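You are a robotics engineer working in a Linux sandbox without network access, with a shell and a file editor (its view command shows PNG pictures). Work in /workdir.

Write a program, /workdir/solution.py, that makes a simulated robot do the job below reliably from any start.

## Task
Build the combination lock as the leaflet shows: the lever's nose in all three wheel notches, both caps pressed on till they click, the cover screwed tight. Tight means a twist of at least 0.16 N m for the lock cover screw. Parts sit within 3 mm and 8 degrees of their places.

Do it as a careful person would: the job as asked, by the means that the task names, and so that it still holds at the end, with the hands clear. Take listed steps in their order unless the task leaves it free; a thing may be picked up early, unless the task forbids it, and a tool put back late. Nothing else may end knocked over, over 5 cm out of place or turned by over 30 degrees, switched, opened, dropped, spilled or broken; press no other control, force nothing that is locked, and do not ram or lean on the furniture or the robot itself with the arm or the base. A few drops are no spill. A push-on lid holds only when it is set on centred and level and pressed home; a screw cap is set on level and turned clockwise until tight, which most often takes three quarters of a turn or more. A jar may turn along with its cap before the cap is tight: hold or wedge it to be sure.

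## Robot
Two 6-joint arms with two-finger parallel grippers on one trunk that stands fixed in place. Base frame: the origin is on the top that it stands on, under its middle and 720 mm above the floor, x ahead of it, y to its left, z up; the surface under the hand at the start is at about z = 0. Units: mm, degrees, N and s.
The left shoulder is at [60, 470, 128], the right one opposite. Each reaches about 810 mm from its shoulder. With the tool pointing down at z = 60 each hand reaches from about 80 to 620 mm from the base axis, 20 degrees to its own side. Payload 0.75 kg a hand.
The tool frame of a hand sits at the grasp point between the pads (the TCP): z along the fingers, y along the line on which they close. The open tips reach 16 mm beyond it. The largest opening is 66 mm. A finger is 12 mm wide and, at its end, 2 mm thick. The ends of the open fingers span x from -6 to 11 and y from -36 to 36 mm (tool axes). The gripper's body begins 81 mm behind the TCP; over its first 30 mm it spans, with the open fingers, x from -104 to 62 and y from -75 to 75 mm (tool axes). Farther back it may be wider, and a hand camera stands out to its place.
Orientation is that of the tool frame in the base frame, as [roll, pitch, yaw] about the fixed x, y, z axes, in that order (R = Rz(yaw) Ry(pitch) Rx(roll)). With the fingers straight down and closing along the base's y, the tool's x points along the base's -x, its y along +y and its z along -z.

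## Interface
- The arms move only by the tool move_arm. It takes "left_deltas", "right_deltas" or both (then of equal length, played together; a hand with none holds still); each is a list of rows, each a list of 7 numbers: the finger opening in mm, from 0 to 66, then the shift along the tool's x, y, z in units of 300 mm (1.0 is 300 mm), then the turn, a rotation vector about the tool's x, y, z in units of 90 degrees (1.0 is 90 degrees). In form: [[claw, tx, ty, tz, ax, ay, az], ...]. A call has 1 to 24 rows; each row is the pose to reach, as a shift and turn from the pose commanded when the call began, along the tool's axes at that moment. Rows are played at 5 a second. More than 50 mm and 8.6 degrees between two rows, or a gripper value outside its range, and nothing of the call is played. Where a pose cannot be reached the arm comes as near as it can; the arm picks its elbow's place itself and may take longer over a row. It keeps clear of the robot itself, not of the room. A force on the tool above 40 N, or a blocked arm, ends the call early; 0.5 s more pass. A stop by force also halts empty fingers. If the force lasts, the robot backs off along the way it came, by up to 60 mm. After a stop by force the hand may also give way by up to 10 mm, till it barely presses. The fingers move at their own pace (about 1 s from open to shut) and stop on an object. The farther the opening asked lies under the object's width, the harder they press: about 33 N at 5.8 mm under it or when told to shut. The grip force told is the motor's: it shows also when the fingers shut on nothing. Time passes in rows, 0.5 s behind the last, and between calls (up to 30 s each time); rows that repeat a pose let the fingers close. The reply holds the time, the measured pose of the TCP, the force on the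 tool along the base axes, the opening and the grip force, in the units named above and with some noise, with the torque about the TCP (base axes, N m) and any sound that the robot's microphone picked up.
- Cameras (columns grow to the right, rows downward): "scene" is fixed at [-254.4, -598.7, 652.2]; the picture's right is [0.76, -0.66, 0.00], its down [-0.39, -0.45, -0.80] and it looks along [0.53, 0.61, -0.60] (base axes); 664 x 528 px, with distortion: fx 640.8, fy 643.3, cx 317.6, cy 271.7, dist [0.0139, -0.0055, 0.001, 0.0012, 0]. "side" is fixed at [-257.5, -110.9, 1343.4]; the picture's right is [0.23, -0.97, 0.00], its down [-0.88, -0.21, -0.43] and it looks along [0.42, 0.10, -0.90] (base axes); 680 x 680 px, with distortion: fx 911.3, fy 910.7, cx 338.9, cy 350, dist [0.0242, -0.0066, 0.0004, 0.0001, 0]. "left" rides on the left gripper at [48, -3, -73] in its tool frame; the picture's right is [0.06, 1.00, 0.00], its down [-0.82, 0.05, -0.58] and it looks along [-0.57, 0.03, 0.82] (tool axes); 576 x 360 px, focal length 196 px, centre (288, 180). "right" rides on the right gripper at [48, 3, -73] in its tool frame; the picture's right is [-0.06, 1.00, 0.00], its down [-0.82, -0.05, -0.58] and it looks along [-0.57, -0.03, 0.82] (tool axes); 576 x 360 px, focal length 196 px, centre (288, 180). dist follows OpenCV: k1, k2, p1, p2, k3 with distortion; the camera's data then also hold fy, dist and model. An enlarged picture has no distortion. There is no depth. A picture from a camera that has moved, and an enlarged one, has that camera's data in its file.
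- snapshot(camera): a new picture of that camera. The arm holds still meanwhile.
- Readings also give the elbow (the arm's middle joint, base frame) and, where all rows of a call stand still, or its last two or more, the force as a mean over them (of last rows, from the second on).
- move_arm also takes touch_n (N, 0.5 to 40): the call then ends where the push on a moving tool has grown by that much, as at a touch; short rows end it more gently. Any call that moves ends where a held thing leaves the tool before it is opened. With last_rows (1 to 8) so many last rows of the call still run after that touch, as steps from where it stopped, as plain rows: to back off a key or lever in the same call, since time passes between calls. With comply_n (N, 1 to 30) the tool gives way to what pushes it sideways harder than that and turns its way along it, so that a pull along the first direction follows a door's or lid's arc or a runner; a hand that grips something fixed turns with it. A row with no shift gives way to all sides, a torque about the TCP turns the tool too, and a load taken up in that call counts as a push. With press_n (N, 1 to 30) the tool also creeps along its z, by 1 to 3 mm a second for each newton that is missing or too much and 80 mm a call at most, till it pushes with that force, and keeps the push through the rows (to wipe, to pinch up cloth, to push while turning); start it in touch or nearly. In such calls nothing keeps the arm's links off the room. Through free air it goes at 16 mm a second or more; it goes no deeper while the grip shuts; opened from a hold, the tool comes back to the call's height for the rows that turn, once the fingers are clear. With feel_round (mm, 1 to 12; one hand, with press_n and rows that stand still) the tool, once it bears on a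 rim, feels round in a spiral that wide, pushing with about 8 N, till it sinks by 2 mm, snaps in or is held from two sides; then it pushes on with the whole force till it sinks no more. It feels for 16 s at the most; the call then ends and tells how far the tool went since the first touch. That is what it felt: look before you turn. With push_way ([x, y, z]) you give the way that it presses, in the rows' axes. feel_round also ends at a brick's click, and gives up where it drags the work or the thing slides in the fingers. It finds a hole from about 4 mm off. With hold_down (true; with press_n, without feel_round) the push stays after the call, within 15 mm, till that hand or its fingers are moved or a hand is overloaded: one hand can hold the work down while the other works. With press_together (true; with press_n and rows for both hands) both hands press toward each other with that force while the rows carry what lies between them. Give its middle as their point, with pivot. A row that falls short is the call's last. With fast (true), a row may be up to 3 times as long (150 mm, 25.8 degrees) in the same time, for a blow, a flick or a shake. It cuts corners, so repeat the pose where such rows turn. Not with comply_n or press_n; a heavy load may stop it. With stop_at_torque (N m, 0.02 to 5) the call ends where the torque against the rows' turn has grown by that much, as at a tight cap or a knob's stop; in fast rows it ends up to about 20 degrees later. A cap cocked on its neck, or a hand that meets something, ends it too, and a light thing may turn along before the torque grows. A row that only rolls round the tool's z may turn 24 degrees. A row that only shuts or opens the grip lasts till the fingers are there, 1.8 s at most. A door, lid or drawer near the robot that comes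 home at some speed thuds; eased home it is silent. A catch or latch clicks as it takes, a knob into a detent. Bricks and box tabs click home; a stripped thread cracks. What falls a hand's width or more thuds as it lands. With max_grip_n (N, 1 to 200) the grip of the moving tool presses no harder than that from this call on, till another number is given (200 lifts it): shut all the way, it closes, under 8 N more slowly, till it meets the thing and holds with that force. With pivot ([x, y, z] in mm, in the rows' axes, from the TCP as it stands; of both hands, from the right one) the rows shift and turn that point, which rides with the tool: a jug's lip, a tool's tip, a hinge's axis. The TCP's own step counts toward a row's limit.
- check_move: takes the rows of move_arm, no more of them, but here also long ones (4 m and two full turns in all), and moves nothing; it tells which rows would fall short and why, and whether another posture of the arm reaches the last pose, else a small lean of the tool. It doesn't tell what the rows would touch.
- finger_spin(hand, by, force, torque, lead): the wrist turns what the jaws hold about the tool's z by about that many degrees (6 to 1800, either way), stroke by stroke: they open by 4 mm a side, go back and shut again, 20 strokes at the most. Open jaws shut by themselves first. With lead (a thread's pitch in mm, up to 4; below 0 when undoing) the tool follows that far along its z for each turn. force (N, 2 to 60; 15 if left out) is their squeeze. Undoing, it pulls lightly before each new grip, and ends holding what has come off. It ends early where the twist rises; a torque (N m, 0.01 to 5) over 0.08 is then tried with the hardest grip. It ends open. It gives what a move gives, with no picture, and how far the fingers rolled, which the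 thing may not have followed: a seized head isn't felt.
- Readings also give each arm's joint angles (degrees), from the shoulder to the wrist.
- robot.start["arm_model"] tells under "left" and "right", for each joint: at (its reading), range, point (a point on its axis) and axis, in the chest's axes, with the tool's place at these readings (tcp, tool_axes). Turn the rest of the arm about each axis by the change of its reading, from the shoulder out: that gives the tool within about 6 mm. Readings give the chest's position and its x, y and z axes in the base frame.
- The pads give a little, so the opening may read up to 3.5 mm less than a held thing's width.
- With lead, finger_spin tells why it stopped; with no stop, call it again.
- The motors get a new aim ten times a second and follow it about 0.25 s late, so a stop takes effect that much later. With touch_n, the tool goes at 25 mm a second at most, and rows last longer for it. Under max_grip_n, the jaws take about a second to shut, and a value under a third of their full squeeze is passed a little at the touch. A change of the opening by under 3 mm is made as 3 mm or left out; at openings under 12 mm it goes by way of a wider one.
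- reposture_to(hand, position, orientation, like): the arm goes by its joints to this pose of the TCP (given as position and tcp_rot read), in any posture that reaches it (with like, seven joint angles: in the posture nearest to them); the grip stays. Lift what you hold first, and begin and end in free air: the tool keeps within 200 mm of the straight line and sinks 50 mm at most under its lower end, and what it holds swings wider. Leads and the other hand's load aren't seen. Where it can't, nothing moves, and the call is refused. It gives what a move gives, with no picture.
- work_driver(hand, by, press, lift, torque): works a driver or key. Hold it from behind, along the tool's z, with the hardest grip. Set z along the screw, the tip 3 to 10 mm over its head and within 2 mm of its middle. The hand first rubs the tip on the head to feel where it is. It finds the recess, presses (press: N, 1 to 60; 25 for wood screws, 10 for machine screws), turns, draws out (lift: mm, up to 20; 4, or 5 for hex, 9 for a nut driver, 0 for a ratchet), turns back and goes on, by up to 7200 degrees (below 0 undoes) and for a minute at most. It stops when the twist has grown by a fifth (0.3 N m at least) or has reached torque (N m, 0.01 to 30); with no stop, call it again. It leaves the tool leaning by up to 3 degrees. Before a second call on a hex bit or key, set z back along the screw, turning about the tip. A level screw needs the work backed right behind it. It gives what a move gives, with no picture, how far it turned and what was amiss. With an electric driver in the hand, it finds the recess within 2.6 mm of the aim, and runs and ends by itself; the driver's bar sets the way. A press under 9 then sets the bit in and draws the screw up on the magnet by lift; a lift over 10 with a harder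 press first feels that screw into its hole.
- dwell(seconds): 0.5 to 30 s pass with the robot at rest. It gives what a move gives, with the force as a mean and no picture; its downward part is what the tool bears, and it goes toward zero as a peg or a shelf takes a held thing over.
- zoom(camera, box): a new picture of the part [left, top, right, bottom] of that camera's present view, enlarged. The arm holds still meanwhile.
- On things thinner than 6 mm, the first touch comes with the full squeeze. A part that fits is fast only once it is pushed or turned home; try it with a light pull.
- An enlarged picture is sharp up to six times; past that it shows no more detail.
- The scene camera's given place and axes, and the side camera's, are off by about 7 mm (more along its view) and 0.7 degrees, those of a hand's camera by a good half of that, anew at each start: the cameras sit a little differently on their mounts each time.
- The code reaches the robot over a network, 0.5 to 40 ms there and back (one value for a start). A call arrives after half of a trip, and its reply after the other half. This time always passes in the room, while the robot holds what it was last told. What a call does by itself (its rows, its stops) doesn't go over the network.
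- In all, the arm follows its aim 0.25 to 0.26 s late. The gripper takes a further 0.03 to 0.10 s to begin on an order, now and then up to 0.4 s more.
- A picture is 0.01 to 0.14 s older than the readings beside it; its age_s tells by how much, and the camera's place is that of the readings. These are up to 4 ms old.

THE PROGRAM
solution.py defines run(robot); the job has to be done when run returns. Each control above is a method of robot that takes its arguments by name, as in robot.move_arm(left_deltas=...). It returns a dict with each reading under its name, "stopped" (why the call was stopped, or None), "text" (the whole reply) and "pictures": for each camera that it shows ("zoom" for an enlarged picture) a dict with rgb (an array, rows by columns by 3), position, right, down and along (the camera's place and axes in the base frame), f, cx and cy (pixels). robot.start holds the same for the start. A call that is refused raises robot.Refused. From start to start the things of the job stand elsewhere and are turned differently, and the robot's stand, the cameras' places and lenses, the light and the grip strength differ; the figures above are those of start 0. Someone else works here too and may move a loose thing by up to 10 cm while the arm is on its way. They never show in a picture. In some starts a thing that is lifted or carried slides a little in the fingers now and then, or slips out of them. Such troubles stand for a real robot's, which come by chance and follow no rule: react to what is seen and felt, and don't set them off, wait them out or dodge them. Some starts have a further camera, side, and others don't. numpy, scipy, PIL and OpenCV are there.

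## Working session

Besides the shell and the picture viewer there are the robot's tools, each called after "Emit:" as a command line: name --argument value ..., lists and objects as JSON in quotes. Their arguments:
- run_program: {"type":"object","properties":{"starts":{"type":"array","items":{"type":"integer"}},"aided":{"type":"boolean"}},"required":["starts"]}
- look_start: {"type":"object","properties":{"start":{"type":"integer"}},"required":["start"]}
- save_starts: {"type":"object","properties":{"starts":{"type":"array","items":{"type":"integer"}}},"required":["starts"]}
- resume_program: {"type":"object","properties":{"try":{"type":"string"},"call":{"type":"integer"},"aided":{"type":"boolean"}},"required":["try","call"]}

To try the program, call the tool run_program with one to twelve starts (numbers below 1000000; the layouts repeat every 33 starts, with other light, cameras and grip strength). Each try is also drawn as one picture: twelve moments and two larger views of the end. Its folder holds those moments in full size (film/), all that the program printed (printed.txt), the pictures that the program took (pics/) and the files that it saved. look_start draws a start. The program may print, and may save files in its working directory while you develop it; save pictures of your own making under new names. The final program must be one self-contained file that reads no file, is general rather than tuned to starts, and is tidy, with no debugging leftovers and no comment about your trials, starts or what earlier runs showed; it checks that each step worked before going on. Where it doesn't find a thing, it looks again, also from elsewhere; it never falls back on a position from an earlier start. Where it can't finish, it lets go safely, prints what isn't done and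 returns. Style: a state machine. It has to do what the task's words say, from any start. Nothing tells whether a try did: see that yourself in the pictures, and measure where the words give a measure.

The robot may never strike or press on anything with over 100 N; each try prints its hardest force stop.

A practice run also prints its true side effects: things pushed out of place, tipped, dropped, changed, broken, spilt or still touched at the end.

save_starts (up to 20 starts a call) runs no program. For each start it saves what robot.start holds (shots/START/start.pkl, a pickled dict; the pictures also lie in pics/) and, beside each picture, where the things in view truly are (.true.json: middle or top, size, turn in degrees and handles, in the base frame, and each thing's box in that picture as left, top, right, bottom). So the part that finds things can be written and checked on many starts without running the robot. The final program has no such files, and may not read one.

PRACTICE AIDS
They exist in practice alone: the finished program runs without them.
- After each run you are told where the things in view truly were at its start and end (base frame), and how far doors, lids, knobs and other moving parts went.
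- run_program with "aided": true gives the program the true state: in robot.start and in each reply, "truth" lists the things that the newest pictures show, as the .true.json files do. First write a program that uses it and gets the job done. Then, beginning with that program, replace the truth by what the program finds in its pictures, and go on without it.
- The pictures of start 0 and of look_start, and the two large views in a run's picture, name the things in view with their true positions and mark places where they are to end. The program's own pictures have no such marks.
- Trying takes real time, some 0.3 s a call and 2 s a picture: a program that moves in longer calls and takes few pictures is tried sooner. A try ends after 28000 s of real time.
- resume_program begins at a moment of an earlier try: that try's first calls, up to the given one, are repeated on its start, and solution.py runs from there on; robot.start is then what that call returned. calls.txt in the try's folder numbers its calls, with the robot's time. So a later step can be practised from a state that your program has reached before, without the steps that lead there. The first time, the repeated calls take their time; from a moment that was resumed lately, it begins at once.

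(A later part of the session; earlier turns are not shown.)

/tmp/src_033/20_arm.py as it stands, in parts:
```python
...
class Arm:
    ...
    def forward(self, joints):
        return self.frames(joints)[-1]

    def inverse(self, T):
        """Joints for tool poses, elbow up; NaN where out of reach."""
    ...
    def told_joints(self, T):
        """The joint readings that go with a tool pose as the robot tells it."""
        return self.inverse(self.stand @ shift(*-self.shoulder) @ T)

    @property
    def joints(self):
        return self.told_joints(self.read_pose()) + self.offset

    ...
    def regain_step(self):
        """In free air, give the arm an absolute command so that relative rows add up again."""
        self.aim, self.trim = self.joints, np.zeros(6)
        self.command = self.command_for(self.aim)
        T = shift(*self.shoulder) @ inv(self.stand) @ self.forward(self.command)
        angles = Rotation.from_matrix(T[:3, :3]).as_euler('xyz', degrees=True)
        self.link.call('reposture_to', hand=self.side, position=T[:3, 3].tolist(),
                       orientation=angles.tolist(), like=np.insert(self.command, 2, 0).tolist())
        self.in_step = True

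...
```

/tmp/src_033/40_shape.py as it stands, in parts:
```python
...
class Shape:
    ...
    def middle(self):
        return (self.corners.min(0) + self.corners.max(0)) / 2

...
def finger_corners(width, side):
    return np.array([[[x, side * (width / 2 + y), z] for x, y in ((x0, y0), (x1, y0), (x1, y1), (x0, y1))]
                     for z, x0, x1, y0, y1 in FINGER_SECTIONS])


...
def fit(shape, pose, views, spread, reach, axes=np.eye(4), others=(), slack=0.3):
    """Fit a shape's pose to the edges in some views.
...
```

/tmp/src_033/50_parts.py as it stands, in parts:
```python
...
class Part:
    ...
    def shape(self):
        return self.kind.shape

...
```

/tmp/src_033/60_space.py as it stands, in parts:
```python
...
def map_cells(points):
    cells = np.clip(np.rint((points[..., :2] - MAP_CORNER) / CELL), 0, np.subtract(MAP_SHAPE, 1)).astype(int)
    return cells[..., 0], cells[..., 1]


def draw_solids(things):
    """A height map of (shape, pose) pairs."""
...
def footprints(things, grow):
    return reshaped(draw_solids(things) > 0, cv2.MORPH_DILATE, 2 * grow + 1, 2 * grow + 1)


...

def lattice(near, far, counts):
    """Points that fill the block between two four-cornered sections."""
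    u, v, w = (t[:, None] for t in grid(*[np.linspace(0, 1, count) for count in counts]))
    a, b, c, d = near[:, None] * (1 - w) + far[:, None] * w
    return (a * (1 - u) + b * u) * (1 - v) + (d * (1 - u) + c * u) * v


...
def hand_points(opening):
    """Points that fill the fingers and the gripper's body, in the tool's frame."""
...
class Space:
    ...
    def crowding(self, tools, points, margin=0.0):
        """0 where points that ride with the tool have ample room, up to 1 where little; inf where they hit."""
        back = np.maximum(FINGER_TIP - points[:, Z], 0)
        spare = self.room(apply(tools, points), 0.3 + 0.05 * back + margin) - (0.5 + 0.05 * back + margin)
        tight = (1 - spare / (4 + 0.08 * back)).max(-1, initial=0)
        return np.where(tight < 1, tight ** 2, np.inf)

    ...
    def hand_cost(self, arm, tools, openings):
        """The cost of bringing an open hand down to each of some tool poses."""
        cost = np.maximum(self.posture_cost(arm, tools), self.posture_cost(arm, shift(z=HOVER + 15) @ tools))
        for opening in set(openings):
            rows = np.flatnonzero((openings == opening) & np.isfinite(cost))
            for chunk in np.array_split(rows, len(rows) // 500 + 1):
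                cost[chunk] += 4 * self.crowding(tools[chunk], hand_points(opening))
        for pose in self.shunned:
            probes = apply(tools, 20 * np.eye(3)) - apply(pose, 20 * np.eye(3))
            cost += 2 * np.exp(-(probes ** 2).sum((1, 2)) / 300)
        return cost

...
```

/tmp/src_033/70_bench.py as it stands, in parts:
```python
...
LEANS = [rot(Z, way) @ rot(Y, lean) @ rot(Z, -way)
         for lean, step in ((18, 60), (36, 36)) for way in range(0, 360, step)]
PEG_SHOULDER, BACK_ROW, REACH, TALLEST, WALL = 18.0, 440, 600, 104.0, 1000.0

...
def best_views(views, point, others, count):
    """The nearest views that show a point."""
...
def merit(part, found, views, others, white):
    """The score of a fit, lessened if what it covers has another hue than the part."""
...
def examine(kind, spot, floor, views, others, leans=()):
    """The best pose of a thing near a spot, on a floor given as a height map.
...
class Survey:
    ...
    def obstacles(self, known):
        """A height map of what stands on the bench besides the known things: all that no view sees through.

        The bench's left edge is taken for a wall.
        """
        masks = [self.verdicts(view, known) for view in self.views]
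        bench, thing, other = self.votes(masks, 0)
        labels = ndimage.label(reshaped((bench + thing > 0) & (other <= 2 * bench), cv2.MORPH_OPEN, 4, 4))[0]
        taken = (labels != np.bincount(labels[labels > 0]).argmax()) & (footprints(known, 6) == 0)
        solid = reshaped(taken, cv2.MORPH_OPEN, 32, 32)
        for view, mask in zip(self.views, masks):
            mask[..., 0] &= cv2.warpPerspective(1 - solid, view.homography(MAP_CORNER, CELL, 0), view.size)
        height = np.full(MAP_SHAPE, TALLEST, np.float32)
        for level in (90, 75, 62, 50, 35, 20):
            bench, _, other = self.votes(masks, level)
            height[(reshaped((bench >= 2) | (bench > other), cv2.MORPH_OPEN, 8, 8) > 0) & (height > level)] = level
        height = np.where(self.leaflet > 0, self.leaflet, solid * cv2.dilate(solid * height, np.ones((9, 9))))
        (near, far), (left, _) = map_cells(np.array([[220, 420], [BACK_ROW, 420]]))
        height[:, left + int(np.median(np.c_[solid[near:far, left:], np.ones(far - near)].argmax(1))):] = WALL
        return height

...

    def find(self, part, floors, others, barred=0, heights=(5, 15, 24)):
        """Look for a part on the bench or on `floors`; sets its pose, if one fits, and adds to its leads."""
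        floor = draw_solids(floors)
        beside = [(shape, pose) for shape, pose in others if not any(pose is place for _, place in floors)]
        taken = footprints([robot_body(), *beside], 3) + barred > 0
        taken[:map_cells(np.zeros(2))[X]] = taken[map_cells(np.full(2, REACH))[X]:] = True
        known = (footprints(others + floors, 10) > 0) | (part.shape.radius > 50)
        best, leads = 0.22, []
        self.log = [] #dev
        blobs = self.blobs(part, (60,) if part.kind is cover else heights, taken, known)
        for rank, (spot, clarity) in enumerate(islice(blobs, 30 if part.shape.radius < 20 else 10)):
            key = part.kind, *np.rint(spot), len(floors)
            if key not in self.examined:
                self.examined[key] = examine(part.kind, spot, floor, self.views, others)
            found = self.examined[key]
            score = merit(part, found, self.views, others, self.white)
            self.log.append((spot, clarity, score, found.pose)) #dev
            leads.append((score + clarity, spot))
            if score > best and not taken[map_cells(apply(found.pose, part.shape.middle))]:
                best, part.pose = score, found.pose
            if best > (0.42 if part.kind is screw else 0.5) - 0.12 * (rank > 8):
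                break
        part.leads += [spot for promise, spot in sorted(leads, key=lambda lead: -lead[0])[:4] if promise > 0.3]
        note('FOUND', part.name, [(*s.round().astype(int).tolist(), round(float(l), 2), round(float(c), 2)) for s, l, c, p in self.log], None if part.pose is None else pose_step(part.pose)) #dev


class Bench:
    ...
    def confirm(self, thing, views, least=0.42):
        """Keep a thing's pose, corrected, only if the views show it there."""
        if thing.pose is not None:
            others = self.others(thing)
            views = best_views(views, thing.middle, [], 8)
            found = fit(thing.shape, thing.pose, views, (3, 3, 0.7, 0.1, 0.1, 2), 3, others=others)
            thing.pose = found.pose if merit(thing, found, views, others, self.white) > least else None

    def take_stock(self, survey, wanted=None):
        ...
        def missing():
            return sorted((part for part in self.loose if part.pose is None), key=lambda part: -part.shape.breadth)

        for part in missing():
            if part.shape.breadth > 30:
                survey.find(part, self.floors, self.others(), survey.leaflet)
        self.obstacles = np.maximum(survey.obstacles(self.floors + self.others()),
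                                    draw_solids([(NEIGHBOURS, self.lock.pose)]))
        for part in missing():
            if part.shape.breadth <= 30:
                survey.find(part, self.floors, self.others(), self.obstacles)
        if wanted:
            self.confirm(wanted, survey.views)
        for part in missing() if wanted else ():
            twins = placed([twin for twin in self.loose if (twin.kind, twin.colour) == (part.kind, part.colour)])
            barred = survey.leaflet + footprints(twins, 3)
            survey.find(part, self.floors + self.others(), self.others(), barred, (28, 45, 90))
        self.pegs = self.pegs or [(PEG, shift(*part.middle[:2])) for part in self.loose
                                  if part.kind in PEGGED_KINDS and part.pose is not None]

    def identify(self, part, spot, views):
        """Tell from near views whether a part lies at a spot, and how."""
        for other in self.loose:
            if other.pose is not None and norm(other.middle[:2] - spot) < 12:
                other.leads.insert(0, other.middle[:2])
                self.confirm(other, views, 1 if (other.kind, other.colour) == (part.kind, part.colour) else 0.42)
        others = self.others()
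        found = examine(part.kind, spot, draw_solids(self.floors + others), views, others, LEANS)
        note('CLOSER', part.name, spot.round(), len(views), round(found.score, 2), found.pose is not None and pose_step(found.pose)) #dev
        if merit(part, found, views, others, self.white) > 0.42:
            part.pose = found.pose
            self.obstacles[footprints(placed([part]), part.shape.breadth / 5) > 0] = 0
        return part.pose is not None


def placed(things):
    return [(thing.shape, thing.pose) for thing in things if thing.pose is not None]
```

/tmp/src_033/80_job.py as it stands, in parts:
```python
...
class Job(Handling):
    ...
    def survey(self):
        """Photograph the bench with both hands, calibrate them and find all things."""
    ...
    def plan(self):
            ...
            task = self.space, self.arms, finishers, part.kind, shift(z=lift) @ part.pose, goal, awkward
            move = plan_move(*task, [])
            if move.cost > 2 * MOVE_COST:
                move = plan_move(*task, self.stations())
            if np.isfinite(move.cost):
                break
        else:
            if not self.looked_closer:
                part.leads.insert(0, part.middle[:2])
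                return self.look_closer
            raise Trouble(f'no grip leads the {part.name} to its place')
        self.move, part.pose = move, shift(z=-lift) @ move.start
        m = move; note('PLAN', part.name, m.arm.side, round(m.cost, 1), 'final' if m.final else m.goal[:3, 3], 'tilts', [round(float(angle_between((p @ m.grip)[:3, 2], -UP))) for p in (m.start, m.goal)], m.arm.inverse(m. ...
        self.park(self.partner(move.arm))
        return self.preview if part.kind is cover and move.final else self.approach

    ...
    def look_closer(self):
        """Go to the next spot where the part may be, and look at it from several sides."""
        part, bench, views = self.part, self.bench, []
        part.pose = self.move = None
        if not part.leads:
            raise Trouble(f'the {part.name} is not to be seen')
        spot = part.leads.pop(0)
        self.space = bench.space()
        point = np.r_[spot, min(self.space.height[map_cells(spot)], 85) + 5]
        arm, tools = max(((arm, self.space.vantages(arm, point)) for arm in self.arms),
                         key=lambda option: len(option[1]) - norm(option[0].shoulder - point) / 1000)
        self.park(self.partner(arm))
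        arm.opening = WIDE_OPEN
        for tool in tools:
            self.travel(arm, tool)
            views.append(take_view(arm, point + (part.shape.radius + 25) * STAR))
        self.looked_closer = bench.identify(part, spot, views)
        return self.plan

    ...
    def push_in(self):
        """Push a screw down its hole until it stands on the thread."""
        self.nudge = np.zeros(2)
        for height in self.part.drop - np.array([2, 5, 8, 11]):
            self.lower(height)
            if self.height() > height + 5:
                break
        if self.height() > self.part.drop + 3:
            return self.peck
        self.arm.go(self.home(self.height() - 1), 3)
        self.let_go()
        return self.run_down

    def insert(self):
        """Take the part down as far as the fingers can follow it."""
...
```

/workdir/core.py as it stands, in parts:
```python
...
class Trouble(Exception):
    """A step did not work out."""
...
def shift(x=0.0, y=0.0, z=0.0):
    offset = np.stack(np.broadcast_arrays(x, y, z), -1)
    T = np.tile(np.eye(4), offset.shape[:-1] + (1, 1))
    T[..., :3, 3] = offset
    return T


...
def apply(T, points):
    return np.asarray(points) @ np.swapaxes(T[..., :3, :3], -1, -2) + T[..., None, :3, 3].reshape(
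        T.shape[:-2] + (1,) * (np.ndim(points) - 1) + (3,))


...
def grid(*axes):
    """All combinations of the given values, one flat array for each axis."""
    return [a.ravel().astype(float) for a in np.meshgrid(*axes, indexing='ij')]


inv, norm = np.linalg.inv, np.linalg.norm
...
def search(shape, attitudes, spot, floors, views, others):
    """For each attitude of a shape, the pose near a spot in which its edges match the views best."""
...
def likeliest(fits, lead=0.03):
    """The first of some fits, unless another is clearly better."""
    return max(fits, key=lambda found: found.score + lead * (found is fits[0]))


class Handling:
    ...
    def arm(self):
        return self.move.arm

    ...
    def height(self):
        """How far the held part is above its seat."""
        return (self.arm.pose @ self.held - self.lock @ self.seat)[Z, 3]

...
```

```bash
cd /workdir; for r in 38 53; do echo "--- $r"; grep -E "TROUBLE|CLOSER|FOUND .*screw|PLAN .*screw|AT .*screw|== (plan|look_closer) .*screw" runs/033_start$r/notes.txt | grep -v screwdriver | cut -c1-420; done
```

```text
--- 38
[95] FOUND screw 1 [(182, -148, 0.36, 0.36), (572, -206, 0.28, 0.18), (584, -234, 0.26, 0.16), (519, -368, 0.22, 0.0), (283, 202, 0.19, 0.03), (516, -361, 0.19, 0.0), (3, -114, 0.17, 0.0), (306, -307, 0.15, 0.21), (376, 302, 0.13, 0.01), (431, -21, 0.13, 0.2)] [ 182.49 -145.97    5.21  110.39    0.84 -141.3 ]
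[95] FOUND screw 2 [(572, -206, 0.28, 0.18), (584, -234, 0.26, 0.16), (519, -368, 0.22, 0.0), (283, 202, 0.19, 0.03), (516, -361, 0.19, 0.0), (3, -114, 0.17, 0.0), (306, -307, 0.15, 0.21), (376, 302, 0.13, 0.01), (431, -21, 0.13, 0.2), (277, -262, 0.13, 0.0), (511, -82, 0.12, 0.16), (219, -106, 0.12, 0.01), (356, 204, 0.12, 0.0), (437, -9, 0.12, 0.15), (231, -411, 0.11, 0.15), (315, 226, 0.11, 0.0), (280, 204, 0.11, 
[436] == plan screw 1 call 436 t 763.1 real 1742 cpu 183
[436] PLAN screw 1 right 9.5 final tilts [51, 25] [ 97.  20. 126. -62.  62. 141.] [ 79.  31.  72. -26.  80. -79.] pt [ 4.87  0.   13.66]
[440] AT screw 1 0.72 143
[496] == plan screw 2 call 496 t 900.5 real 2121 cpu 197
[496] == look_closer screw 2 call 496 t 900.5 real 2251 cpu 238
[504] CLOSER screw 2 [380. 328.] 3 0.26 [ 380.13  320.62    2.55 -122.59  -57.81   96.52]
[504] == plan screw 2 call 504 t 947.7 real 2307 cpu 246
[504] == look_closer screw 2 call 504 t 947.7 real 2307 cpu 246
[512] CLOSER screw 2 [ 572. -206.] 3 0.0 False
[512] == plan screw 2 call 512 t 971.8 real 2337 cpu 251
[512] == look_closer screw 2 call 512 t 971.8 real 2337 cpu 251
[520] CLOSER screw 2 [ 584. -234.] 3 0.12 [ 597.89 -232.57    3.97    0.78   65.49  -22.4 ]
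[520] == plan screw 2 call 520 t 996.3 real 2370 cpu 257
[520] == look_closer screw 2 call 520 t 996.3 real 2370 cpu 257
[527] CLOSER screw 2 [ 306. -307.] 3 0.3 [ 299.92 -315.47    2.67  -32.93   89.13  -15.3 ]
[527] == plan screw 2 call 527 t 1017.3 real 2392 cpu 261
[527] == look_closer screw 2 call 527 t 1017.3 real 2392 cpu 261
[534] CLOSER screw 2 [431. -21.] 3 0.0 False
[534] == plan screw 2 call 534 t 1033.3 real 2418 cpu 265
[534] == look_closer screw 2 call 534 t 1033.3 real 2418 cpu 265
[534] TROUBLE look_closer Trouble('the screw 2 is not to be seen')
[629] FOUND screw 2 [(300, -314, 0.15, 0.41), (183, 297, 0.14, 0.03), (265, 317, 0.14, 0.01), (277, -261, 0.13, 0.0), (203, 212, 0.13, 0.02), (214, -113, 0.12, 0.0), (348, -311, 0.12, 0.0), (378, 300, 0.1, 0.01), (247, 350, 0.1, 0.02), (213, 344, 0.1, 0.02)] [ 297.92 -315.56    5.02   -3.99   75.93    5.1 ]
[629] FOUND screw 2 [(301, -44, 0.5, 0.0), (273, -26, 0.49, 0.67)] [280.22 -25.2   27.67   2.52  75.97  -3.23]
[629] == plan screw 2 call 629 t 1208.8 real 2717 cpu 322
[629] == look_closer screw 2 call 629 t 1208.8 real 2848 cpu 371
[636] CLOSER screw 2 [276. -25.] 3 0.43 [280.76 -25.49  27.85  -6.02  75.83   7.7 ]
[636] == plan screw 2 call 636 t 1251.4 real 2979 cpu 402
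[636] TROUBLE plan Trouble('no grip leads the screw 2 to its place')
[733] FOUND screw 2 [(298, -314, 0.2, 0.37), (264, 319, 0.14, 0.02), (519, -371, 0.13, 0.0), (339, 350, 0.13, 0.01), (202, 212, 0.12, 0.02), (276, -261, 0.12, 0.0), (353, -198, 0.12, 0.01), (501, 249, 0.11, 0.21), (320, 415, 0.1, 0.0), (183, 298, 0.1, 0.04)] [ 297.62 -315.56    4.62   -4.85   75.9     6.21]
[733] FOUND screw 2 [(274, -25, 0.55, 0.47)] [ 280.92  -25.07   26.16    0.   -180.     -0.  ]
[733] == plan screw 2 call 733 t 1459.9 real 3313 cpu 490
[733] TROUBLE plan Trouble('no grip leads the screw 2 to its place')
[829] FOUND screw 2 [(275, -261, 0.15, 0.0), (265, 319, 0.14, 0.03), (298, -312, 0.13, 0.42), (234, -131, 0.12, 0.0), (321, 410, 0.12, 0.0), (340, 350, 0.11, 0.01), (248, 350, 0.1, 0.01), (99, -349, 0.1, 0.0), (510, -103, 0.1, 0.16), (-4, -111, 0.1, 0.0)] [ 298.05 -316.13    5.03   -5.46   75.86    6.99]
[829] FOUND screw 2 [(243, -9, 0.52, 0.37), (480, -20, 0.46, 0.0), (522, -215, 0.45, 0.0), (498, -154, 0.44, 0.0), (274, -28, 0.43, 0.65)] [281.   -23.87  27.13  59.27  58.61 -75.86]
[829] == plan screw 2 call 829 t 1666.7 real 3615 cpu 581
[829] TROUBLE plan Trouble('no grip leads the screw 2 to its place')
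--- 53
[95] FOUND screw 1 [(378, 10, 0.3, 0.47)] [ 375.73   10.44    5.37   90.65   30.97 -116.05]
[95] FOUND screw 2 [(248, -283, 0.23, 0.41), (532, -358, 0.21, 0.0), (14, -106, 0.2, 0.0), (263, -307, 0.2, 0.0), (528, -351, 0.19, 0.0), (237, -100, 0.17, 0.02), (365, -196, 0.17, 0.14), (235, 213, 0.16, 0.2), (289, -255, 0.16, 0.0), (383, -159, 0.15, 0.0)] [ 246.78 -279.15   15.14    8.68   75.65  -11.12]
[180] TROUBLE grasp Trouble('the arm was stopped while rising')
[279] FOUND screw 1 [(375, 8, 0.37, 0.41), (248, -282, 0.33, 0.41), (382, 14, 0.24, 0.43)] [ 375.72   10.75    5.19   91.14   30.38 -116.68]
[279] FOUND screw 2 [(248, -282, 0.33, 0.41), (245, -282, 0.16, 0.41), (287, -256, 0.16, 0.0), (239, -359, 0.13, 0.12), (248, -208, 0.13, 0.0), (5, -119, 0.12, 0.0), (316, 205, 0.12, 0.02), (327, -72, 0.11, 0.21), (221, -204, 0.11, 0.2), (517, 127, 0.11, 0.0)] [ 247.17 -279.18   15.02    7.86   75.71  -10.07]
[535] == plan screw 1 call 535 t 984.2 real 1971 cpu 199
[535] PLAN screw 1 left 13.9 [131.92 -43.32   6.95] tilts [14, 14] [ 51.  49.  54.  14.  78. -95.] [84. 32. 85. -8. 50. 29.] pt [ 5.   0.  12.3]
[538] AT screw 1 0.61 206
[549] == plan screw 1 call 549 t 1023.7 real 2032 cpu 214
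[549] PLAN screw 1 right 11.2 final tilts [46, 30] [  67.   15.  129.   91.   30. -126.] [ 80.  33.  72. -30.  80. -78.] pt [ 4.75  0.   13.6 ]
[553] AT screw 1 0.72 148
[619] == plan screw 2 call 619 t 1174.9 real 2443 cpu 229
[619] PLAN screw 2 right 13.9 [91.92 93.32  6.95] tilts [9, 9] [ 51.  -4. 138. -12.  43.  71.] [88. 44. 62. -5. 66. 30.] pt [ 4.99  0.   12.43]
[623] AT screw 2 0.06 206
[623] == look_closer screw 2 call 623 t 1194.2 real 2480 cpu 242
[629] CLOSER screw 2 [ 243. -278.] 3 0.22 [ 251.81 -281.37    4.72  -60.57   57.78   77.53]
[629] == plan screw 2 call 629 t 1205.2 real 2509 cpu 249
[629] == look_closer screw 2 call 629 t 1205.2 real 2509 cpu 249
[635] CLOSER screw 2 [ 248. -282.] 3 0.24 [ 256.03 -284.89   11.27  -29.51   78.16  118.26]
[635] == plan screw 2 call 635 t 1225.2 real 2536 cpu 256
[635] == look_closer screw 2 call 635 t 1225.2 real 2536 cpu 256
[641] CLOSER screw 2 [ 245. -282.] 3 0.2 [ 254.79 -284.54   13.81  -59.35   58.55   75.98]
[641] == plan screw 2 call 641 t 1243.0 real 2567 cpu 265
[641] == look_closer screw 2 call 641 t 1243.0 real 2567 cpu 265
[648] CLOSER screw 2 [327. -72.] 3 0.0 False
[648] == plan screw 2 call 648 t 1265.6 real 2605 cpu 272
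[648] == look_closer screw 2 call 648 t 1265.6 real 2605 cpu 272
[654] CLOSER screw 2 [ 221. -204.] 3 0.16 [ 221.12 -209.99    4.48   -0.23   75.99    0.3 ]
[654] == plan screw 2 call 654 t 1283.4 real 2640 cpu 280
[654] == look_closer screw 2 call 654 t 1283.4 real 2640 cpu 280
[654] TROUBLE look_closer Trouble('the screw 2 is not to be seen')
[751] FOUND screw 2 [(218, -307, 0.3, 0.42), (287, -257, 0.21, 0.0), (365, -195, 0.18, 0.06), (206, 388, 0.14, 0.02), (328, 268, 0.13, 0.01), (316, 412, 0.12, 0.0), (532, -362, 0.11, 0.0), (210, 428, 0.11, 0.01), (360, -203, 0.1, 0.03), (163, 308, 0.09, 0.01)] [ 218.16 -304.84    5.07   59.82   58.26  -76.57]
[751] FOUND screw 2 [(593, -151, 0.59, 0.0), (551, -206, 0.53, 0.0), (281, -19, 0.51, 0.56)] [289.5  -21.64  29.22  58.55  59.05 -74.95]
[751] == plan screw 2 call 751 t 1468.1 real 2976 cpu 338
[751] == look_closer screw 2 call 751 t 1468.1 real 3097 cpu 380
[758] CLOSER screw 2 [289. -18.] 3 0.52 [ 290.    -22.24   33.63   23.29   70.42 -103.61]
[758] == plan screw 2 call 758 t 1510.4 real 3159 cpu 404
[758] TROUBLE plan Trouble('no grip leads the screw 2 to its place')
[857] FOUND screw 2 [(218, -308, 0.25, 0.42), (287, -255, 0.17, 0.0), (365, -196, 0.15, 0.06), (288, -103, 0.13, 0.05), (314, 409, 0.11, 0.0), (327, 269, 0.11, 0.01), (206, 386, 0.11, 0.03), (8, -110, 0.11, 0.0), (210, 427, 0.1, 0.01), (361, -204, 0.1, 0.06)] [ 218.01 -304.67    5.56   59.39   58.53  -76.02]
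[857] FOUND screw 2 [(251, -5, 0.52, 0.32), (283, -25, 0.45, 0.46)] [291.14 -13.94  28.96 -59.99  58.15  76.79]
[857] == plan screw 2 call 857 t 1721.6 real 3477 cpu 485
[857] TROUBLE plan Trouble('no grip leads the screw 2 to its place')
```

```bash
cd /workdir; cat > /tmp/e5.py <<'EOF'
import glob,re,numpy as np
rows=[]
for f in sorted(glob.glob('/workdir/runs/03[0-3]_*/notes.txt')):
    st=None; k=0
    for l in open(f):
        m=re.search(r'== (\w+) ',l)
        if m:
            prev,st=st,m[1]
        m=re.search(r'\[(\d+)\] SEATED screw \d \[(.*?)\] \[(.*?)\]',l)
        if m:
            p=[float(x) for x in m[2].split()]; s=[float(x.replace('np.float64(','').replace(')','')) for x in m[3].split(',')]
            rows.append((prev+'>'+st,max(s),p[2],np.hypot(p[0],p[1]),np.hypot(p[3],p[4]),f.split('/')[3],m[1]))
for st in sorted(set(r[0] for r in rows)):
    R=sorted([r for r in rows if r[0]==st],key=lambda r:r[1])
    print(st,len(R),'score pct',np.percentile([r[1] for r in R],[0,5,25,50,100]).round(2),'h',np.percentile([r[2] for r in R],[0,5,50,95,100]).round(1))
    for r in R[:6]: print('   ',np.round(r[1:5],2),r[5:])
EOF
./py /tmp/e5.py; cat dev/h.py
```

```text
import os, io, traceback, gzip, resource
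REAL_LIMIT, TROUBLE_LIMIT = 4500, 4
_fit = fit; _ov = [0]; _T0 = time.time(); _OFF = [0]; QUIET = [False]
def _name(shape): return next((k for k, v in globals().items() if v is shape and k.isupper()), '?')
def fit(shape, pose, views, spread, reach, axes=np.eye(4), others=(), slack=0.3):
    f = _fit(shape, pose, views, spread, reach, axes, others, slack)
    if 0 < len(views) <= 2 and _name(shape) != '?' and sys._getframe(1).f_code.co_name != 'refine':
        fr = make_pose(apply(pose, shape.middle), axes[:3, :3]); _ov[0] += 1
        note('  fit', _ov[0], _name(shape), pose_step(inv(fr) @ f.pose @ inv(pose) @ fr), 'score %.2f n %d' % (f.score, f.seen))
        v = views[0]; im = np.clip(v.rgb[..., ::-1] * min(2., 110 / np.median(v.rgb)), 0, 255).astype('uint8').copy()
        P, px, n, sc = seen_edges(shape, f.pose, v, others)
        for p in px: cv2.circle(im, tuple((p * 16).astype(int)), 10, (0, 255, 0), -1, cv2.LINE_AA, 4)
        cv2.putText(im, f'{_ov[0]} {_name(shape)} {f.score:.2f}', (4, 18), 0, .6, (0, 255, 255), 2); cv2.imwrite(f'ov{_ov[0]:03d}.jpg', im, [cv2.IMWRITE_JPEG_QUALITY, 80])
    return f
class _P(pickle.Pickler):
    def persistent_id(s, o):
        if isinstance(o, (Kind, Shape)) or (isinstance(o, type) and o.__name__ in ('Job', 'Bench', 'Part', 'Move', 'Arm', 'Link')):
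            return next(k for k, v in globals().items() if v is o)
        if isinstance(o, (Logged, Space)): return 'None'
class _U(pickle.Unpickler):
    def persistent_load(s, k): return globals().get(k)
def checkpoint(job, state):
    n = len(LOG) - 1 + _OFF[0]
    note('==', state.__name__, job.part.name if job.part else '', 'call', n, 't', job.link.reading.get('t'), 'real %.0f cpu %.0f' % (time.time() - _T0, time.process_time()))
    if state.__name__ in ('plan', 'enter', 'inspect', 'run_down', 'hand_over', 'aim_driver', 'hand_back', 'clear', 'put_back'):
        keep = job.link.reading; job.link.reading = _strip(keep)
        with gzip.open(f'state_{n}.pkl', 'wb', 1) as f: _P(f).dump((job, state.__name__, n))
        job.link.reading = keep
    if state.__name__ == 'plan': save_log()
    if state.__name__ in ('survey', 'choose'): note('RSS', resource.getrusage(resource.RUSAGE_SELF).ru_maxrss // 1024)
    late = time.time() - _T0 > REAL_LIMIT and state.__name__ in ('choose', 'survey', 'plan')
    if os.path.exists('/workdir/STOP') or late or (len(job.troubles) >= TROUBLE_LIMIT and state.__name__ == 'survey'):
        note('WATCHDOG'); save_log(); return True
def note_trouble(state, trouble):
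    note('TROUBLE', state.__name__, repr(trouble))
    if not isinstance(trouble, Trouble): note(traceback.format_exc())
def load_job(path):
    with gzip.open('/workdir/runs/' + path) as f: return _U(f).load()
def run(robot):
    try:
        if RESUME:
            job, name, n = load_job(RESUME); _OFF[0] = n; job.link.robot = Logged(robot)
            if 'left_position' in robot.start: job.link.reading = robot.start
            job.space = job.bench.space(job.part); job.run(getattr(job, FIRST or name))
        else:
            job = Job(Logged(robot)); job.run(job.survey)
    finally:
        save_log()
import sys
RESUME = FIRST = NoneTraceback (most recent call last):
  File "/tmp/e5.py", line 12, in <module>
    rows.append((prev+'>'+st,max(s),p[2],np.hypot(p[0],p[1]),np.hypot(p[3],p[4]),f.split('/')[3],m[1]))
                 ~~~~^~~~
TypeError: unsupported operand type(s) for +: 'NoneType' and 'str'
```

```bash
cd /workdir; sed -i "s/prev+'>'+st/str(prev)+'>'+str(st)/" /tmp/e5.py; ./py /tmp/e5.py
```

```text
None>inspect 1 score pct [0.28 0.28 0.28 0.28 0.28] h [0. 0. 0. 0. 0.]
    [0.28 0.   0.26 0.05] ('030_start5', '2')
inspect>run_down 4 score pct [0.45 0.45 0.47 0.59 0.77] h [-0.8 -0.8  1.7  4.7  4.8]
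    [ 0.45 -0.65  0.64  0.95] ('031_start24', '725')
    [ 0.48 -0.78  0.62  0.78] ('031_start24', '739')
    [0.7  4.85 1.37 1.87] ('031_start31', '695')
    [0.77 4.08 0.03 0.26] ('031_start27', '476')
push_in>run_down 57 score pct [0.37 0.65 0.69 0.73 0.78] h [-3.2  2.6  5.3  7.   7.4]
    [ 0.37 -1.76  0.38  0.59] ('033_start60', '458')
    [ 0.43 -3.21  1.53  2.34] ('033_start57', '507')
    [0.64 4.56 1.76 2.21] ('033_start52', '562')
    [0.65 5.66 1.62 1.85] ('031_start24', '682')
    [0.66 6.9  1.7  1.94] ('031_start27', '549')
    [0.67 7.4  0.92 1.33] ('033_start34', '685')
run_down>inspect 61 score pct [0.16 0.45 0.68 0.73 0.79] h [-2.8 -2.4 -0.2  3.8  5.1]
    [0.16 0.77 0.19 0.14] ('033_start60', '479')
    [ 0.27 -2.39  0.17  0.27] ('033_start57', '516')
    [0.44 0.49 0.81 0.8 ] ('031_start27', '586')
    [0.45 0.56 0.62 0.67] ('033_start37', '886')
    [ 0.46 -1.74  0.85  0.99] ('031_start24', '747')
    [ 0.46 -0.21  0.69  0.78] ('032_start54', '563')
```

```bash
cd /workdir; cat src/00_head.py | sed -n 1,26p; sed -n '/^class Kind/,$p' src/50_parts.py; grep -n "push\|== \|SEATED" runs/033_start57/notes.txt | sed -n '/\[49[0-9]\]/,/\[517\]/p' | cut -c1-170 | head -30; ls runs/033_start57/state_* | tr '\n' ' '
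```

```text
"""Build the combination lock with a two-armed robot.

The arms first calibrate their joints and hand cameras on pictures of the bench and map it.
A state machine then takes the parts in the leaflet's order: find, pick, relay or stand up
where needed, fit, verify. Lengths are in mm, angles in degrees, poses are 4 x 4 matrices.
"""
from collections import Counter
from dataclasses import dataclass, field
from functools import cached_property, lru_cache
from itertools import islice, product

import cv2
import numpy as np
from scipy import ndimage, sparse
from scipy.sparse.csgraph import connected_components
from scipy.spatial import ConvexHull
from scipy.spatial.transform import Rotation

X, Y, Z = 0, 1, 2
UP = np.array([0.0, 0.0, 1.0])


class Trouble(Exception):
    """A step did not work out."""


class Kind:
    """A kind of part: its shape, the turns that leave it the same, how it can lie and be held."""

    def __init__(self, shape, holds=(), rests=(0,), round_=True, reversible=False, topples=()):
        self.shape, self.round = shape, round_
        self.topples = [self.grounded(rot(Y, turn)) for turn in topples]    # let go like this, it falls on its side
        if holds:
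            self.grips, self.widths, self.costs = (np.concatenate(column) for column in zip(*holds))
        self.spins = rot(Z, np.arange(0.0, 360, 15 if round_ else 360))
        if reversible:
            self.spins = np.vstack([self.spins, shape.flip @ self.spins])
        self.rests = [self.grounded(turn if np.ndim(turn) else rot(Y, turn)) for turn in rests]

    def grounded(self, turn):
        """The pose with this turn whose middle is over the origin and that touches the plane z = 0."""
        centred = shift(*-apply(turn, self.shape.middle)) @ turn
        return shift(z=-apply(centred, self.shape.corners)[:, Z].min()) @ centred

    def attitudes(self, step, more=()):
        """Its rests, turned about the vertical in steps."""
        return [rot(Z, turn) @ rest for rest in (*self.rests, *more)
                for turn in np.arange(0, 360, 360 if self.round and abs(rest[Z, Z]) > 0.999 else step)]

    def leans(self, pose):
        """Whether it lies otherwise than it would on a level floor."""
        return angle_between((np.array(self.rests)[:, None] @ self.spins)[..., Z, :3], pose[Z, :3]).min() > 5


RIM_TURNS = [turn for turn in range(0, 360, 10) if 25 < (turn + 90) % 180 < 155]
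wheel = Kind(WHEEL, [grips((0, 0, 2.5), 54, (7.5, 4.5, 1.9), RIM_TURNS, (-20, -10, 0, 10, 20))], round_=False)
spacer = Kind(SPACER, [grips((0, 0, 2), 24.8, (7, 4, 1.5), (0,), (-20, -10, 0, 10, 20))], reversible=True)
disc = Kind(DISC, [grips((0, 0, 3), 35.2, (7.5, 4.5, 2.4), (0,), (-20, -10, 0, 10, 20))])
post_cap = Kind(POST_CAP, round_grips(POST_CAP, 6.5, (4.5, 2.5)), (0, 90, 180))
lever_cap = Kind(LEVER_CAP, round_grips(LEVER_CAP, 6.5, (4.5, 2.5)), (0, 90, 180))
spring = Kind(SPRING, round_grips(SPRING, 9, (6.5, 4, 2)), (0, 90), reversible=True)
plunger = Kind(PLUNGER, round_grips(PLUNGER, 11, (7, 4, 2)), (0, 90, 180))
screw = Kind(SCREW, [grips((0, 0, 1.5), 11, (3.5, 2.5), (0,), across=(2, PAD_MIDDLE, 5.5)),
                     grips((0, 0, 1), 11.5, (3, 2), (0,), np.r_[-106:-40:15, 46:110:15], skews=(-25, 25)),
                     grips((0, 0, -4), 15.5, (2.4, 1.6), (0,), (-76, 76), (0.5, PAD_MIDDLE, 7.2), (-65, 65, 90)),
                     grips((0, 0, -6), 6, (1.5,), (0,), (-150, -135, 135, 150, 180))], (76, 180), topples=(105, 118))
bolt = Kind(BOLT, [*(grips((x, 0, 12), 24, (4,)) for x in (0, 10, 16, 22)),
                   grips((-0.2, 0, 13), 57.5, (3,), (90, 270), range(-130, 131, 5)),
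                   end_grips((10, 0, 8.75), 17.5, range(0, 360, 15))],
            (0, rot(X, 90), rot(X, -90), 90, 199), round_=False)
lever = Kind(LEVER, [grips((0, 0, 13), 17.8, (7, 3)), grips((8.5, 0, 11.5), 35, (3,), (90, 270)),
                     end_grips((0, 0, 11.5), 23, range(0, 360, 15))],
             (0, rot(X, 90), -90), round_=False, reversible=True)
cover = Kind(COVER, [grips((0, 0, 70), 28.2, (6,), range(0, 360, 15), (-10, 0, 10))], round_=False)
driver = Kind(DRIVER, [grips((0, 0, 112), 27, (9, 6), (0,), (-116, -104, 104, 116))], (87,))
AXIAL_GRIP, HANDLE_WIDTH = shift(z=141) @ DOWN @ shift(x=-1), 32.0
base, tray, board = (Kind(shape, round_=False) for shape in (BASE, TRAY, BOARD))

# Colours as logarithms of red over green, blue over green and green, all relative to the bench top.
BRASS, STEEL, COPPER, BRONZE = (0.29, -0.8, 0.4), (0.08, -0.02, 1.0), (0.69, -0.57, -0.2), (0.24, -0.42, -0.25)
RED, BLUE, LIME, GREEN = (1.1, -0.15, -0.4), (-0.35, 0.54, 0.05), (-0.52, -0.54, 0.2), (-0.2, -0.26, -0.04)
BLACK, WOOD = (0.07, 0.02, -0.64), (0.34, -0.4, 0.2)


@dataclass(eq=False)
class Part:
    """One thing on the bench, and what is known of it."""
    name: str
    kind: Kind
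    colour: tuple
    seat: np.ndarray = None     # its place in the lock's frame
    mouth: float = 0.0          # the height at which it first meets what it goes onto
    drop: float = 0.0           # how far above the seat it may be let go
    pose: np.ndarray = None
    leads: list = field(default_factory=list)   # spots where it may lie
    fitted: bool = False

    @property
    def shape(self):
        return self.kind.shape

    @property
    def middle(self):
        return apply(self.pose, self.shape.middle)

    @property
    def target(self):
        return shift(z=self.drop) @ self.seat

    @property
    def entry(self):
        return self.mouth - self.seat[Z, 3]


def leaflet():
    """The parts in the order in which they go in."""
    parts = []
    for level, (metal, colour) in enumerate((('brass', BRASS), ('steel', STEEL), ('copper', COPPER))):
        parts += [Part(f'{metal} wheel', wheel, colour, shift(z=34 + 9 * level), 76.3, 3),
                  Part(f'spacer {level + 1}', spacer, LIME, shift(z=39 + 9 * level), 76.3, 8)]
    return parts + [
        Part('drive disc', disc, BLACK, shift(z=61), 76.3, 3),
        Part('post cap', post_cap, RED, shift(z=68.5), 76.3),
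        Part('bolt', bolt, STEEL, shift(*BOLT_PIN, 30), 41.2),
        Part('lever', lever, BRASS, shift(*LEVER_PIN, 35) @ rot(Z, 180), 65.5),
        Part('lever cap', lever_cap, BLUE, shift(*LEVER_PIN, 57.7), 65.5),
        Part('spring', spring, STEEL, shift(*THIN_PIN, 29), 55.3, 10),
        Part('plunger', plunger, BRASS, shift(*THIN_PIN, 45), 55.3),
        Part('cover', cover, GREEN, shift(22, 0, 23), 82),
        *[Part(f'screw {k + 1}', screw, STEEL, shift(*place, 85), 97, 6) for k, place in enumerate(PILLARS)]]


618:[491] == align screw 2 call 491 t 943.0 real 2146 cpu 195
624:[496] == enter screw 2 call 496 t 953.6 real 2166 cpu 196
626:[498]   push 7.0 0 [-0.36 -0.5   0.96] [1.9, -2.1, 4.3] 9.4
627:[498] == push_in screw 2 call 498 t 957.4 real 2173 cpu 196
628:[499]   push 4 0 [-0.35 -0.5   3.97] [2.4, -1.3, 7.8] 9.4
629:[500]   push 1 0 [-0.13 -0.9   6.88] [2.3, -0.8, 12.5] 9.4
630:[503] == run_down screw 2 call 503 t 964.2 real 2192 cpu 196
637:[507] SEATED screw 2 [-1.35  0.72 -3.21 -1.8  -1.5  -0.02] [0.43, 0.17, 0.17]
643:[514] == inspect screw 2 call 514 t 985.1 real 2241 cpu 196
649:[516] SEATED screw 2 [-0.12 -0.12 -2.39 -0.21 -0.17  0.  ] [0.27, 0.21, 0.14]
651:[516] == look_closer screw 2 call 516 t 985.1 real 2245 cpu 197
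654:[525] == plan screw 2 call 525 t 1007.5 real 2289 cpu 207
655:[525] == look_closer screw 2 call 525 t 1007.5 real 2290 cpu 207
657:[525] == clear screw 2 call 525 t 1007.5 real 2290 cpu 207
658:[531] == survey screw 2 call 531 t 1026.5 real 2304 cpu 207
663:[623] == choose screw 2 call 623 t 1189.6 real 2598 cpu 282
665:[623] == plan screw 2 call 623 t 1189.6 real 2598 cpu 282
666:[623] == look_closer screw 2 call 623 t 1189.6 real 2699 cpu 326
669:[630] == plan screw 2 call 630 t 1236.3 real 2843 cpu 363
671:[630] == clear screw 2 call 630 t 1236.3 real 2949 cpu 407
672:[635] == survey screw 2 call 635 t 1273.6 real 2979 cpu 407
677:[727] == choose screw 2 call 727 t 1443.3 real 3225 cpu 470
679:[727] == plan screw 2 call 727 t 1443.3 real 3225 cpu 470
681:[727] == approach screw 2 call 727 t 1443.3 real 3236 cpu 481
685:[730] == grasp screw 2 call 730 t 1480.0 real 3264 cpu 481
688:[733] == align screw 2 call 733 t 1485.3 real 3276 cpu 481
694:[738] == enter screw 2 call 738 t 1495.4 real 3292 cpu 482
696:[740]   push 7.0 0 [0.06 0.43 0.69] [1.7, -1.7, 3.3] 9.4
697:[740] == push_in screw 2 call 740 t 1499.1 real 3298 cpu 482
698:[741]   push 4 0 [ 0.17 -0.86  2.28] [0.1, -2.0, 6.5] 9.4
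runs/033_start57/state_105.pkl runs/033_start57/state_116.pkl runs/033_start57/state_118.pkl runs/033_start57/state_128.pkl runs/033_start57/state_135.pkl runs/033_start57/state_137.pkl runs/033_start57/state_149.pkl runs/033_start57/state_159.pkl runs/033_start57/state_161.pkl runs/033_start57/state_171.pkl runs/033_start57/state_177.pkl runs/033_start57/state_179.pkl runs/033_start57/state_189.pkl runs/033_start57/state_198.pkl runs/033_start57/state_200.pkl runs/033_start57/state_209.pkl runs/033_start57/state_220.pkl runs/033_start57/state_226.pkl runs/033_start57/state_228.pkl runs/033_start57/state_238.pkl runs/033_start57/state_243.pkl runs/033_start57/state_245.pkl runs/033_start57/state_257.pkl runs/033_start57/state_267.pkl runs/033_start57/state_269.pkl runs/033_start57/state_281.pkl runs/033_start57/state_288.pkl runs/033_start57/state_290.pkl runs/033_start57/state_304.pkl runs/033_start57/state_316.pkl runs/033_start57/state_318.pkl runs/033_start57/state_328.pkl runs/033_start57/state_335.pkl runs/033_start57/state_337.pkl runs/033_start57/state_347.pkl runs/033_start57/state_356.pkl runs/033_start57/state_358.pkl runs/033_start57/state_371.pkl runs/033_start57/state_377.pkl runs/033_start57/state_379.pkl runs/033_start57/state_391.pkl runs/033_start57/state_405.pkl runs/033_start57/state_406.pkl runs/033_start57/state_417.pkl runs/033_start57/state_424.pkl runs/033_start57/state_467.pkl runs/033_start57/state_469.pkl runs/033_start57/state_483.pkl runs/033_start57/state_496.pkl runs/033_start57/state_503.pkl runs/033_start57/state_514.pkl runs/033_start57/state_525.pkl runs/033_start57/state_623.pkl runs/033_start57/state_630.pkl runs/033_start57/state_727.pkl runs/033_start57/state_738.pkl runs/033_start57/state_745.pkl runs/033_start57/state_786.pkl runs/033_start57/state_788.pkl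 runs/033_start57/state_796.pkl runs/033_start57/state_809.pkl runs/033_start57/state_832.pkl runs/033_start57/state_847.pkl runs/033_start57/state_861.pkl runs/033_start57/state_95.pkl 
```

```bash
cd /workdir; cat > /tmp/p1.py <<'EOF'
import sys; sys.path.insert(0,'/workdir')
from dev.ed import sub, cut
sub('src/20_arm.py',
('''        return self.inverse(self.stand @ shift(*-self.shoulder) @ T)
''','''        return self.inverse(self.stand @ shift(*-self.shoulder) @ T)

    def told_pose(self, readings):
        return shift(*self.shoulder) @ inv(self.stand) @ self.forward(readings)
'''),
('''        T = shift(*self.shoulder) @ inv(self.stand) @ self.forward(self.command)
''','''        T = self.told_pose(self.command)
'''))
sub('src/60_space.py',
('''def lattice(near, far, counts):''','''def clears_mast(arm, tools, opening):
    """Whether the robot lets its fingertips come down here; it goes by its own, uncorrected readings."""
    tips = np.vstack([finger_corners(opening, side)[0] for side in (-1, 1)])
    return norm(apply(arm.told_pose(arm.inverse(tools) - arm.offset), tips)[..., :2], axis=-1).min(-1) > 61


def lattice(near, far, counts):'''),
('''                cost[chunk] += 4 * self.crowding(tools[chunk], hand_points(opening))
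''','''                cost[chunk] += np.where(clears_mast(arm, tools[chunk], opening),
                                        4 * self.crowding(tools[chunk], hand_points(opening)), np.inf)
'''))
sub('src/70_bench.py',
('PEG_SHOULDER, BACK_ROW, REACH, TALLEST, WALL = 18.0, 440, 600, 104.0, 1000.0','PEG_SHOULDER, NEAR_EDGE, BACK_ROW, REACH, TALLEST, WALL = 18.0, -40, 440, 600, 104.0, 1000.0'),
('''        The bench's left edge is taken for a wall.
''','''        The bench's left edge is taken for a wall; the drop behind its near edge is no obstacle.
'''),
('''        (near, far), (left, _) = map_cells(np.array([[220, 420], [BACK_ROW, 420]]))
''','''        (edge, near, far), (left, _, _) = map_cells(np.c_[(NEAR_EDGE + 30, 220, BACK_ROW), np.full(3, 420)])
        height[:edge] = height[edge]
'''),
('''        taken[:map_cells(np.zeros(2))[X]] = taken[map_cells(np.full(2, REACH))[X]:] = True
        known = (footprints(others + floors, 10) > 0) | (part.shape.radius > 50)
        best, leads = 0.22, []
''','''        known = (footprints(others + floors, 10) > 0) | (part.shape.radius > 50)
        near, far = map_cells(np.c_[(NEAR_EDGE, REACH), (0, 0)])[X]
        taken[:near] = taken[far:] = known[:near] = True
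        leads = []
'''),
('''    def find(self, part, floors, others, barred=0, heights=(5, 15, 24)):
        """Look for a part on the bench or on `floors`; sets its pose, if one fits, and adds to its leads."""''',
'''    def find(self, part, floors, others, barred=0, heights=(5, 15, 24), best=0.22):
        """Look for a part on the bench or on `floors`; sets its pose, if one beats `best`, and adds to its leads."""'''),
('''            leads.append((score + clarity, spot))
''','''            leads.append((score + clarity, apply(found.pose, part.shape.middle)[:2] if score > 0.3 else spot))
'''),
('''        """Keep a thing's pose, corrected, only if the views show it there."""
        if thing.pose is not None:
            others = self.others(thing)
            views = best_views(views, thing.middle, [], 8)
            found = fit(thing.shape, thing.pose, views, (3, 3, 0.7, 0.1, 0.1, 2), 3, others=others)
            thing.pose = found.pose if merit(thing, found, views, others, self.white) > least else None
''','''        """Keep a thing's pose, corrected, only if the views show it there; gives the score that it has then."""
        if thing.pose is None:
            return least
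        others = self.others(thing)
        views = best_views(views, thing.middle, [], 8)
        found = fit(thing.shape, thing.pose, views, (3, 3, 0.7, 0.1, 0.1, 2), 3, others=others)
        score = merit(thing, found, views, others, self.white)
        thing.pose = found.pose if score > least else None
        return max(score, least)
'''),
('''        if wanted:
            self.confirm(wanted, survey.views)
        for part in missing() if wanted else ():
            twins = placed([twin for twin in self.loose if (twin.kind, twin.colour) == (part.kind, part.colour)])
            barred = survey.leaflet + footprints(twins, 3)
            survey.find(part, self.floors + self.others(), self.others(), barred, (28, 45, 90))
''','''        for part in dict.fromkeys([wanted, *missing()]) if wanted else ():
            self.seek_on_top(part, survey)
'''),
('''    def identify(self, part, spot, views):''','''    def seek_on_top(self, part, survey):
        """Unless a part has been found for sure, look for it on top of other things as well."""
        score = self.confirm(part, survey.views, 0.3)
        if score < 0.42:
            alike = [twin for twin in self.loose if (twin.kind, twin.colour) == (part.kind, part.colour)]
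            if part.kind is screw:  # the bright end of the bolt, which the cover leaves bare, passes for one
                alike += [other for other in self.parts if other.kind is bolt]
            barred = survey.leaflet + footprints(placed(alike), 8)
            survey.find(part, self.floors + self.others(part), self.others(part), barred, (28, 45, 90), score)

    def identify(self, part, spot, views):'''),
('''        found = examine(part.kind, spot, draw_solids(self.floors + others), views, others, LEANS)
''','''        floor = draw_solids(self.floors + others)
        found = examine(part.kind, spot, floor, views, others, LEANS)
        for step in 12 * part.shape.grain * np.transpose(grid((-1, 0, 1), (-1, 0, 1))) if found.score < 0.5 else ():
            found = likeliest([found, examine(part.kind, spot + step, floor, views, others)])
'''))
sub('src/80_job.py',
('''                part.leads.insert(0, part.middle[:2])
                return self.look_closer
            raise Trouble(f'no grip''','''                part.leads.insert(0, part.middle[:2])
            if part.leads:
                return self.look_closer
            raise Trouble(f'no grip'''),
('''        spot = part.leads.pop(0)
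''','''        spot = part.leads[0]
        part.leads = [lead for lead in part.leads if norm(lead - spot) > 8]
'''),
('self.height() > self.part.drop + 3:','self.height() > self.part.drop + 4:'),
)
EOF
./py /tmp/p1.py; grep -n "def likeliest" -A4 src/*.py; grep -n "class Fit" -B2 -A8 src/40_shape.py; sed -n 1,30p src/50_parts.py; grep -n "^BOLT\|^SCREW\|^COVER" -A4 src/50_parts.py | head -50
```

```text
src/75_handling.py:14:def likeliest(fits, lead=0.03):
src/75_handling.py-15-    """The first of some fits, unless another is clearly better."""
src/75_handling.py-16-    return max(fits, key=lambda found: found.score + lead * (found is fits[0]))
src/75_handling.py-17-
src/75_handling.py-18-
181-
182-@dataclass
183:class Fit:
184-    pose: np.ndarray
185-    score: float = 0.0
186-    seen: int = 0
187-
188-
189-def fit(shape, pose, views, spread, reach, axes=np.eye(4), others=(), slack=0.3):
190-    """Fit a shape's pose to the edges in some views.
191-
# ---------------------------------------------------------------- the lock and its parts
# The lock's frame stands on the bench under the main post, its x axis towards the bolt's end.

PILLARS, THIN_PIN, BOLT_PIN, LEVER_PIN = ((76, -31), (-34, 32)), (36, 31), (72, 0), (46.5, 0)


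def base_shape():
    shape = Shape(2.5).box((-73, 117), (-60, 60), (0, 22.6), 1.8).box((-43.6, 87), (-42.1, 42.1), (22, 28), 0.7)
    shape.lathe((11, 29), (11, 34)).lathe((6, 34), (6, 74.8), (4.5, 76.3))
    shape.lathe((3, 29), (3, 54.3), (2, 55.3), at=THIN_PIN).lathe((3.5, 29), (3.5, 40.2), (2.5, 41.2), at=BOLT_PIN)
    for place in PILLARS:
        shape.lathe((6.9, 29), (6.9, 81.8), at=place).ring(3, 81.8, place)
    return shape.box((58, 84), (12.5, 17.5), (29, 34.8), 1).box((58, 84), (-17.5, -12.5), (29, 34.8), 1)


def notched(shape):
    return shape.lines((26.6, 4.5, 5), (19, 4.5, 5), (19, -4.5, 5), (26.6, -4.5, 5))


def cap_shape(radius, bore):
    return Shape(0.8).lathe((radius, 0), (radius, 10.6), (radius - 1.2, 12.3)).ring(radius, 7.6).ring(bore, 0)


def bolt_shape():
    shape = Shape(1.5).box((-15.5, 28.5), (-12, 12), (0, 17.5), 1).box((-36.3, -15), (-12, 12), (0, 4.5), 1)
    return shape.lathe((3.5, 4.5), (3.5, 35.3), (2.5, 36.3), at=(-25.5, 0)).ring(4.8, 17.5)


def lever_shape():
    shape = Shape(1.0).box((-8.9, 8.9), (-8.9, 8.9), (0, 23), 1).box((8, 26), (-3, 3), (0, 23), 1)
66:SCREW = Shape(0.6).lathe((2, -12), (3, -10.5), (3, 0)).lathe((5.5, 0), (5.5, 3), (4.3, 4.1))
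67-
68-
69-def grips(point, width, depths, turns=(0, 180), tilts=range(-180, 180, 5), across=(PAD_MIDDLE,), skews=(0,)):
70-    """Tool poses that pinch a part at `point`, the tips `depths` beyond it; with their widths and costs."""
```

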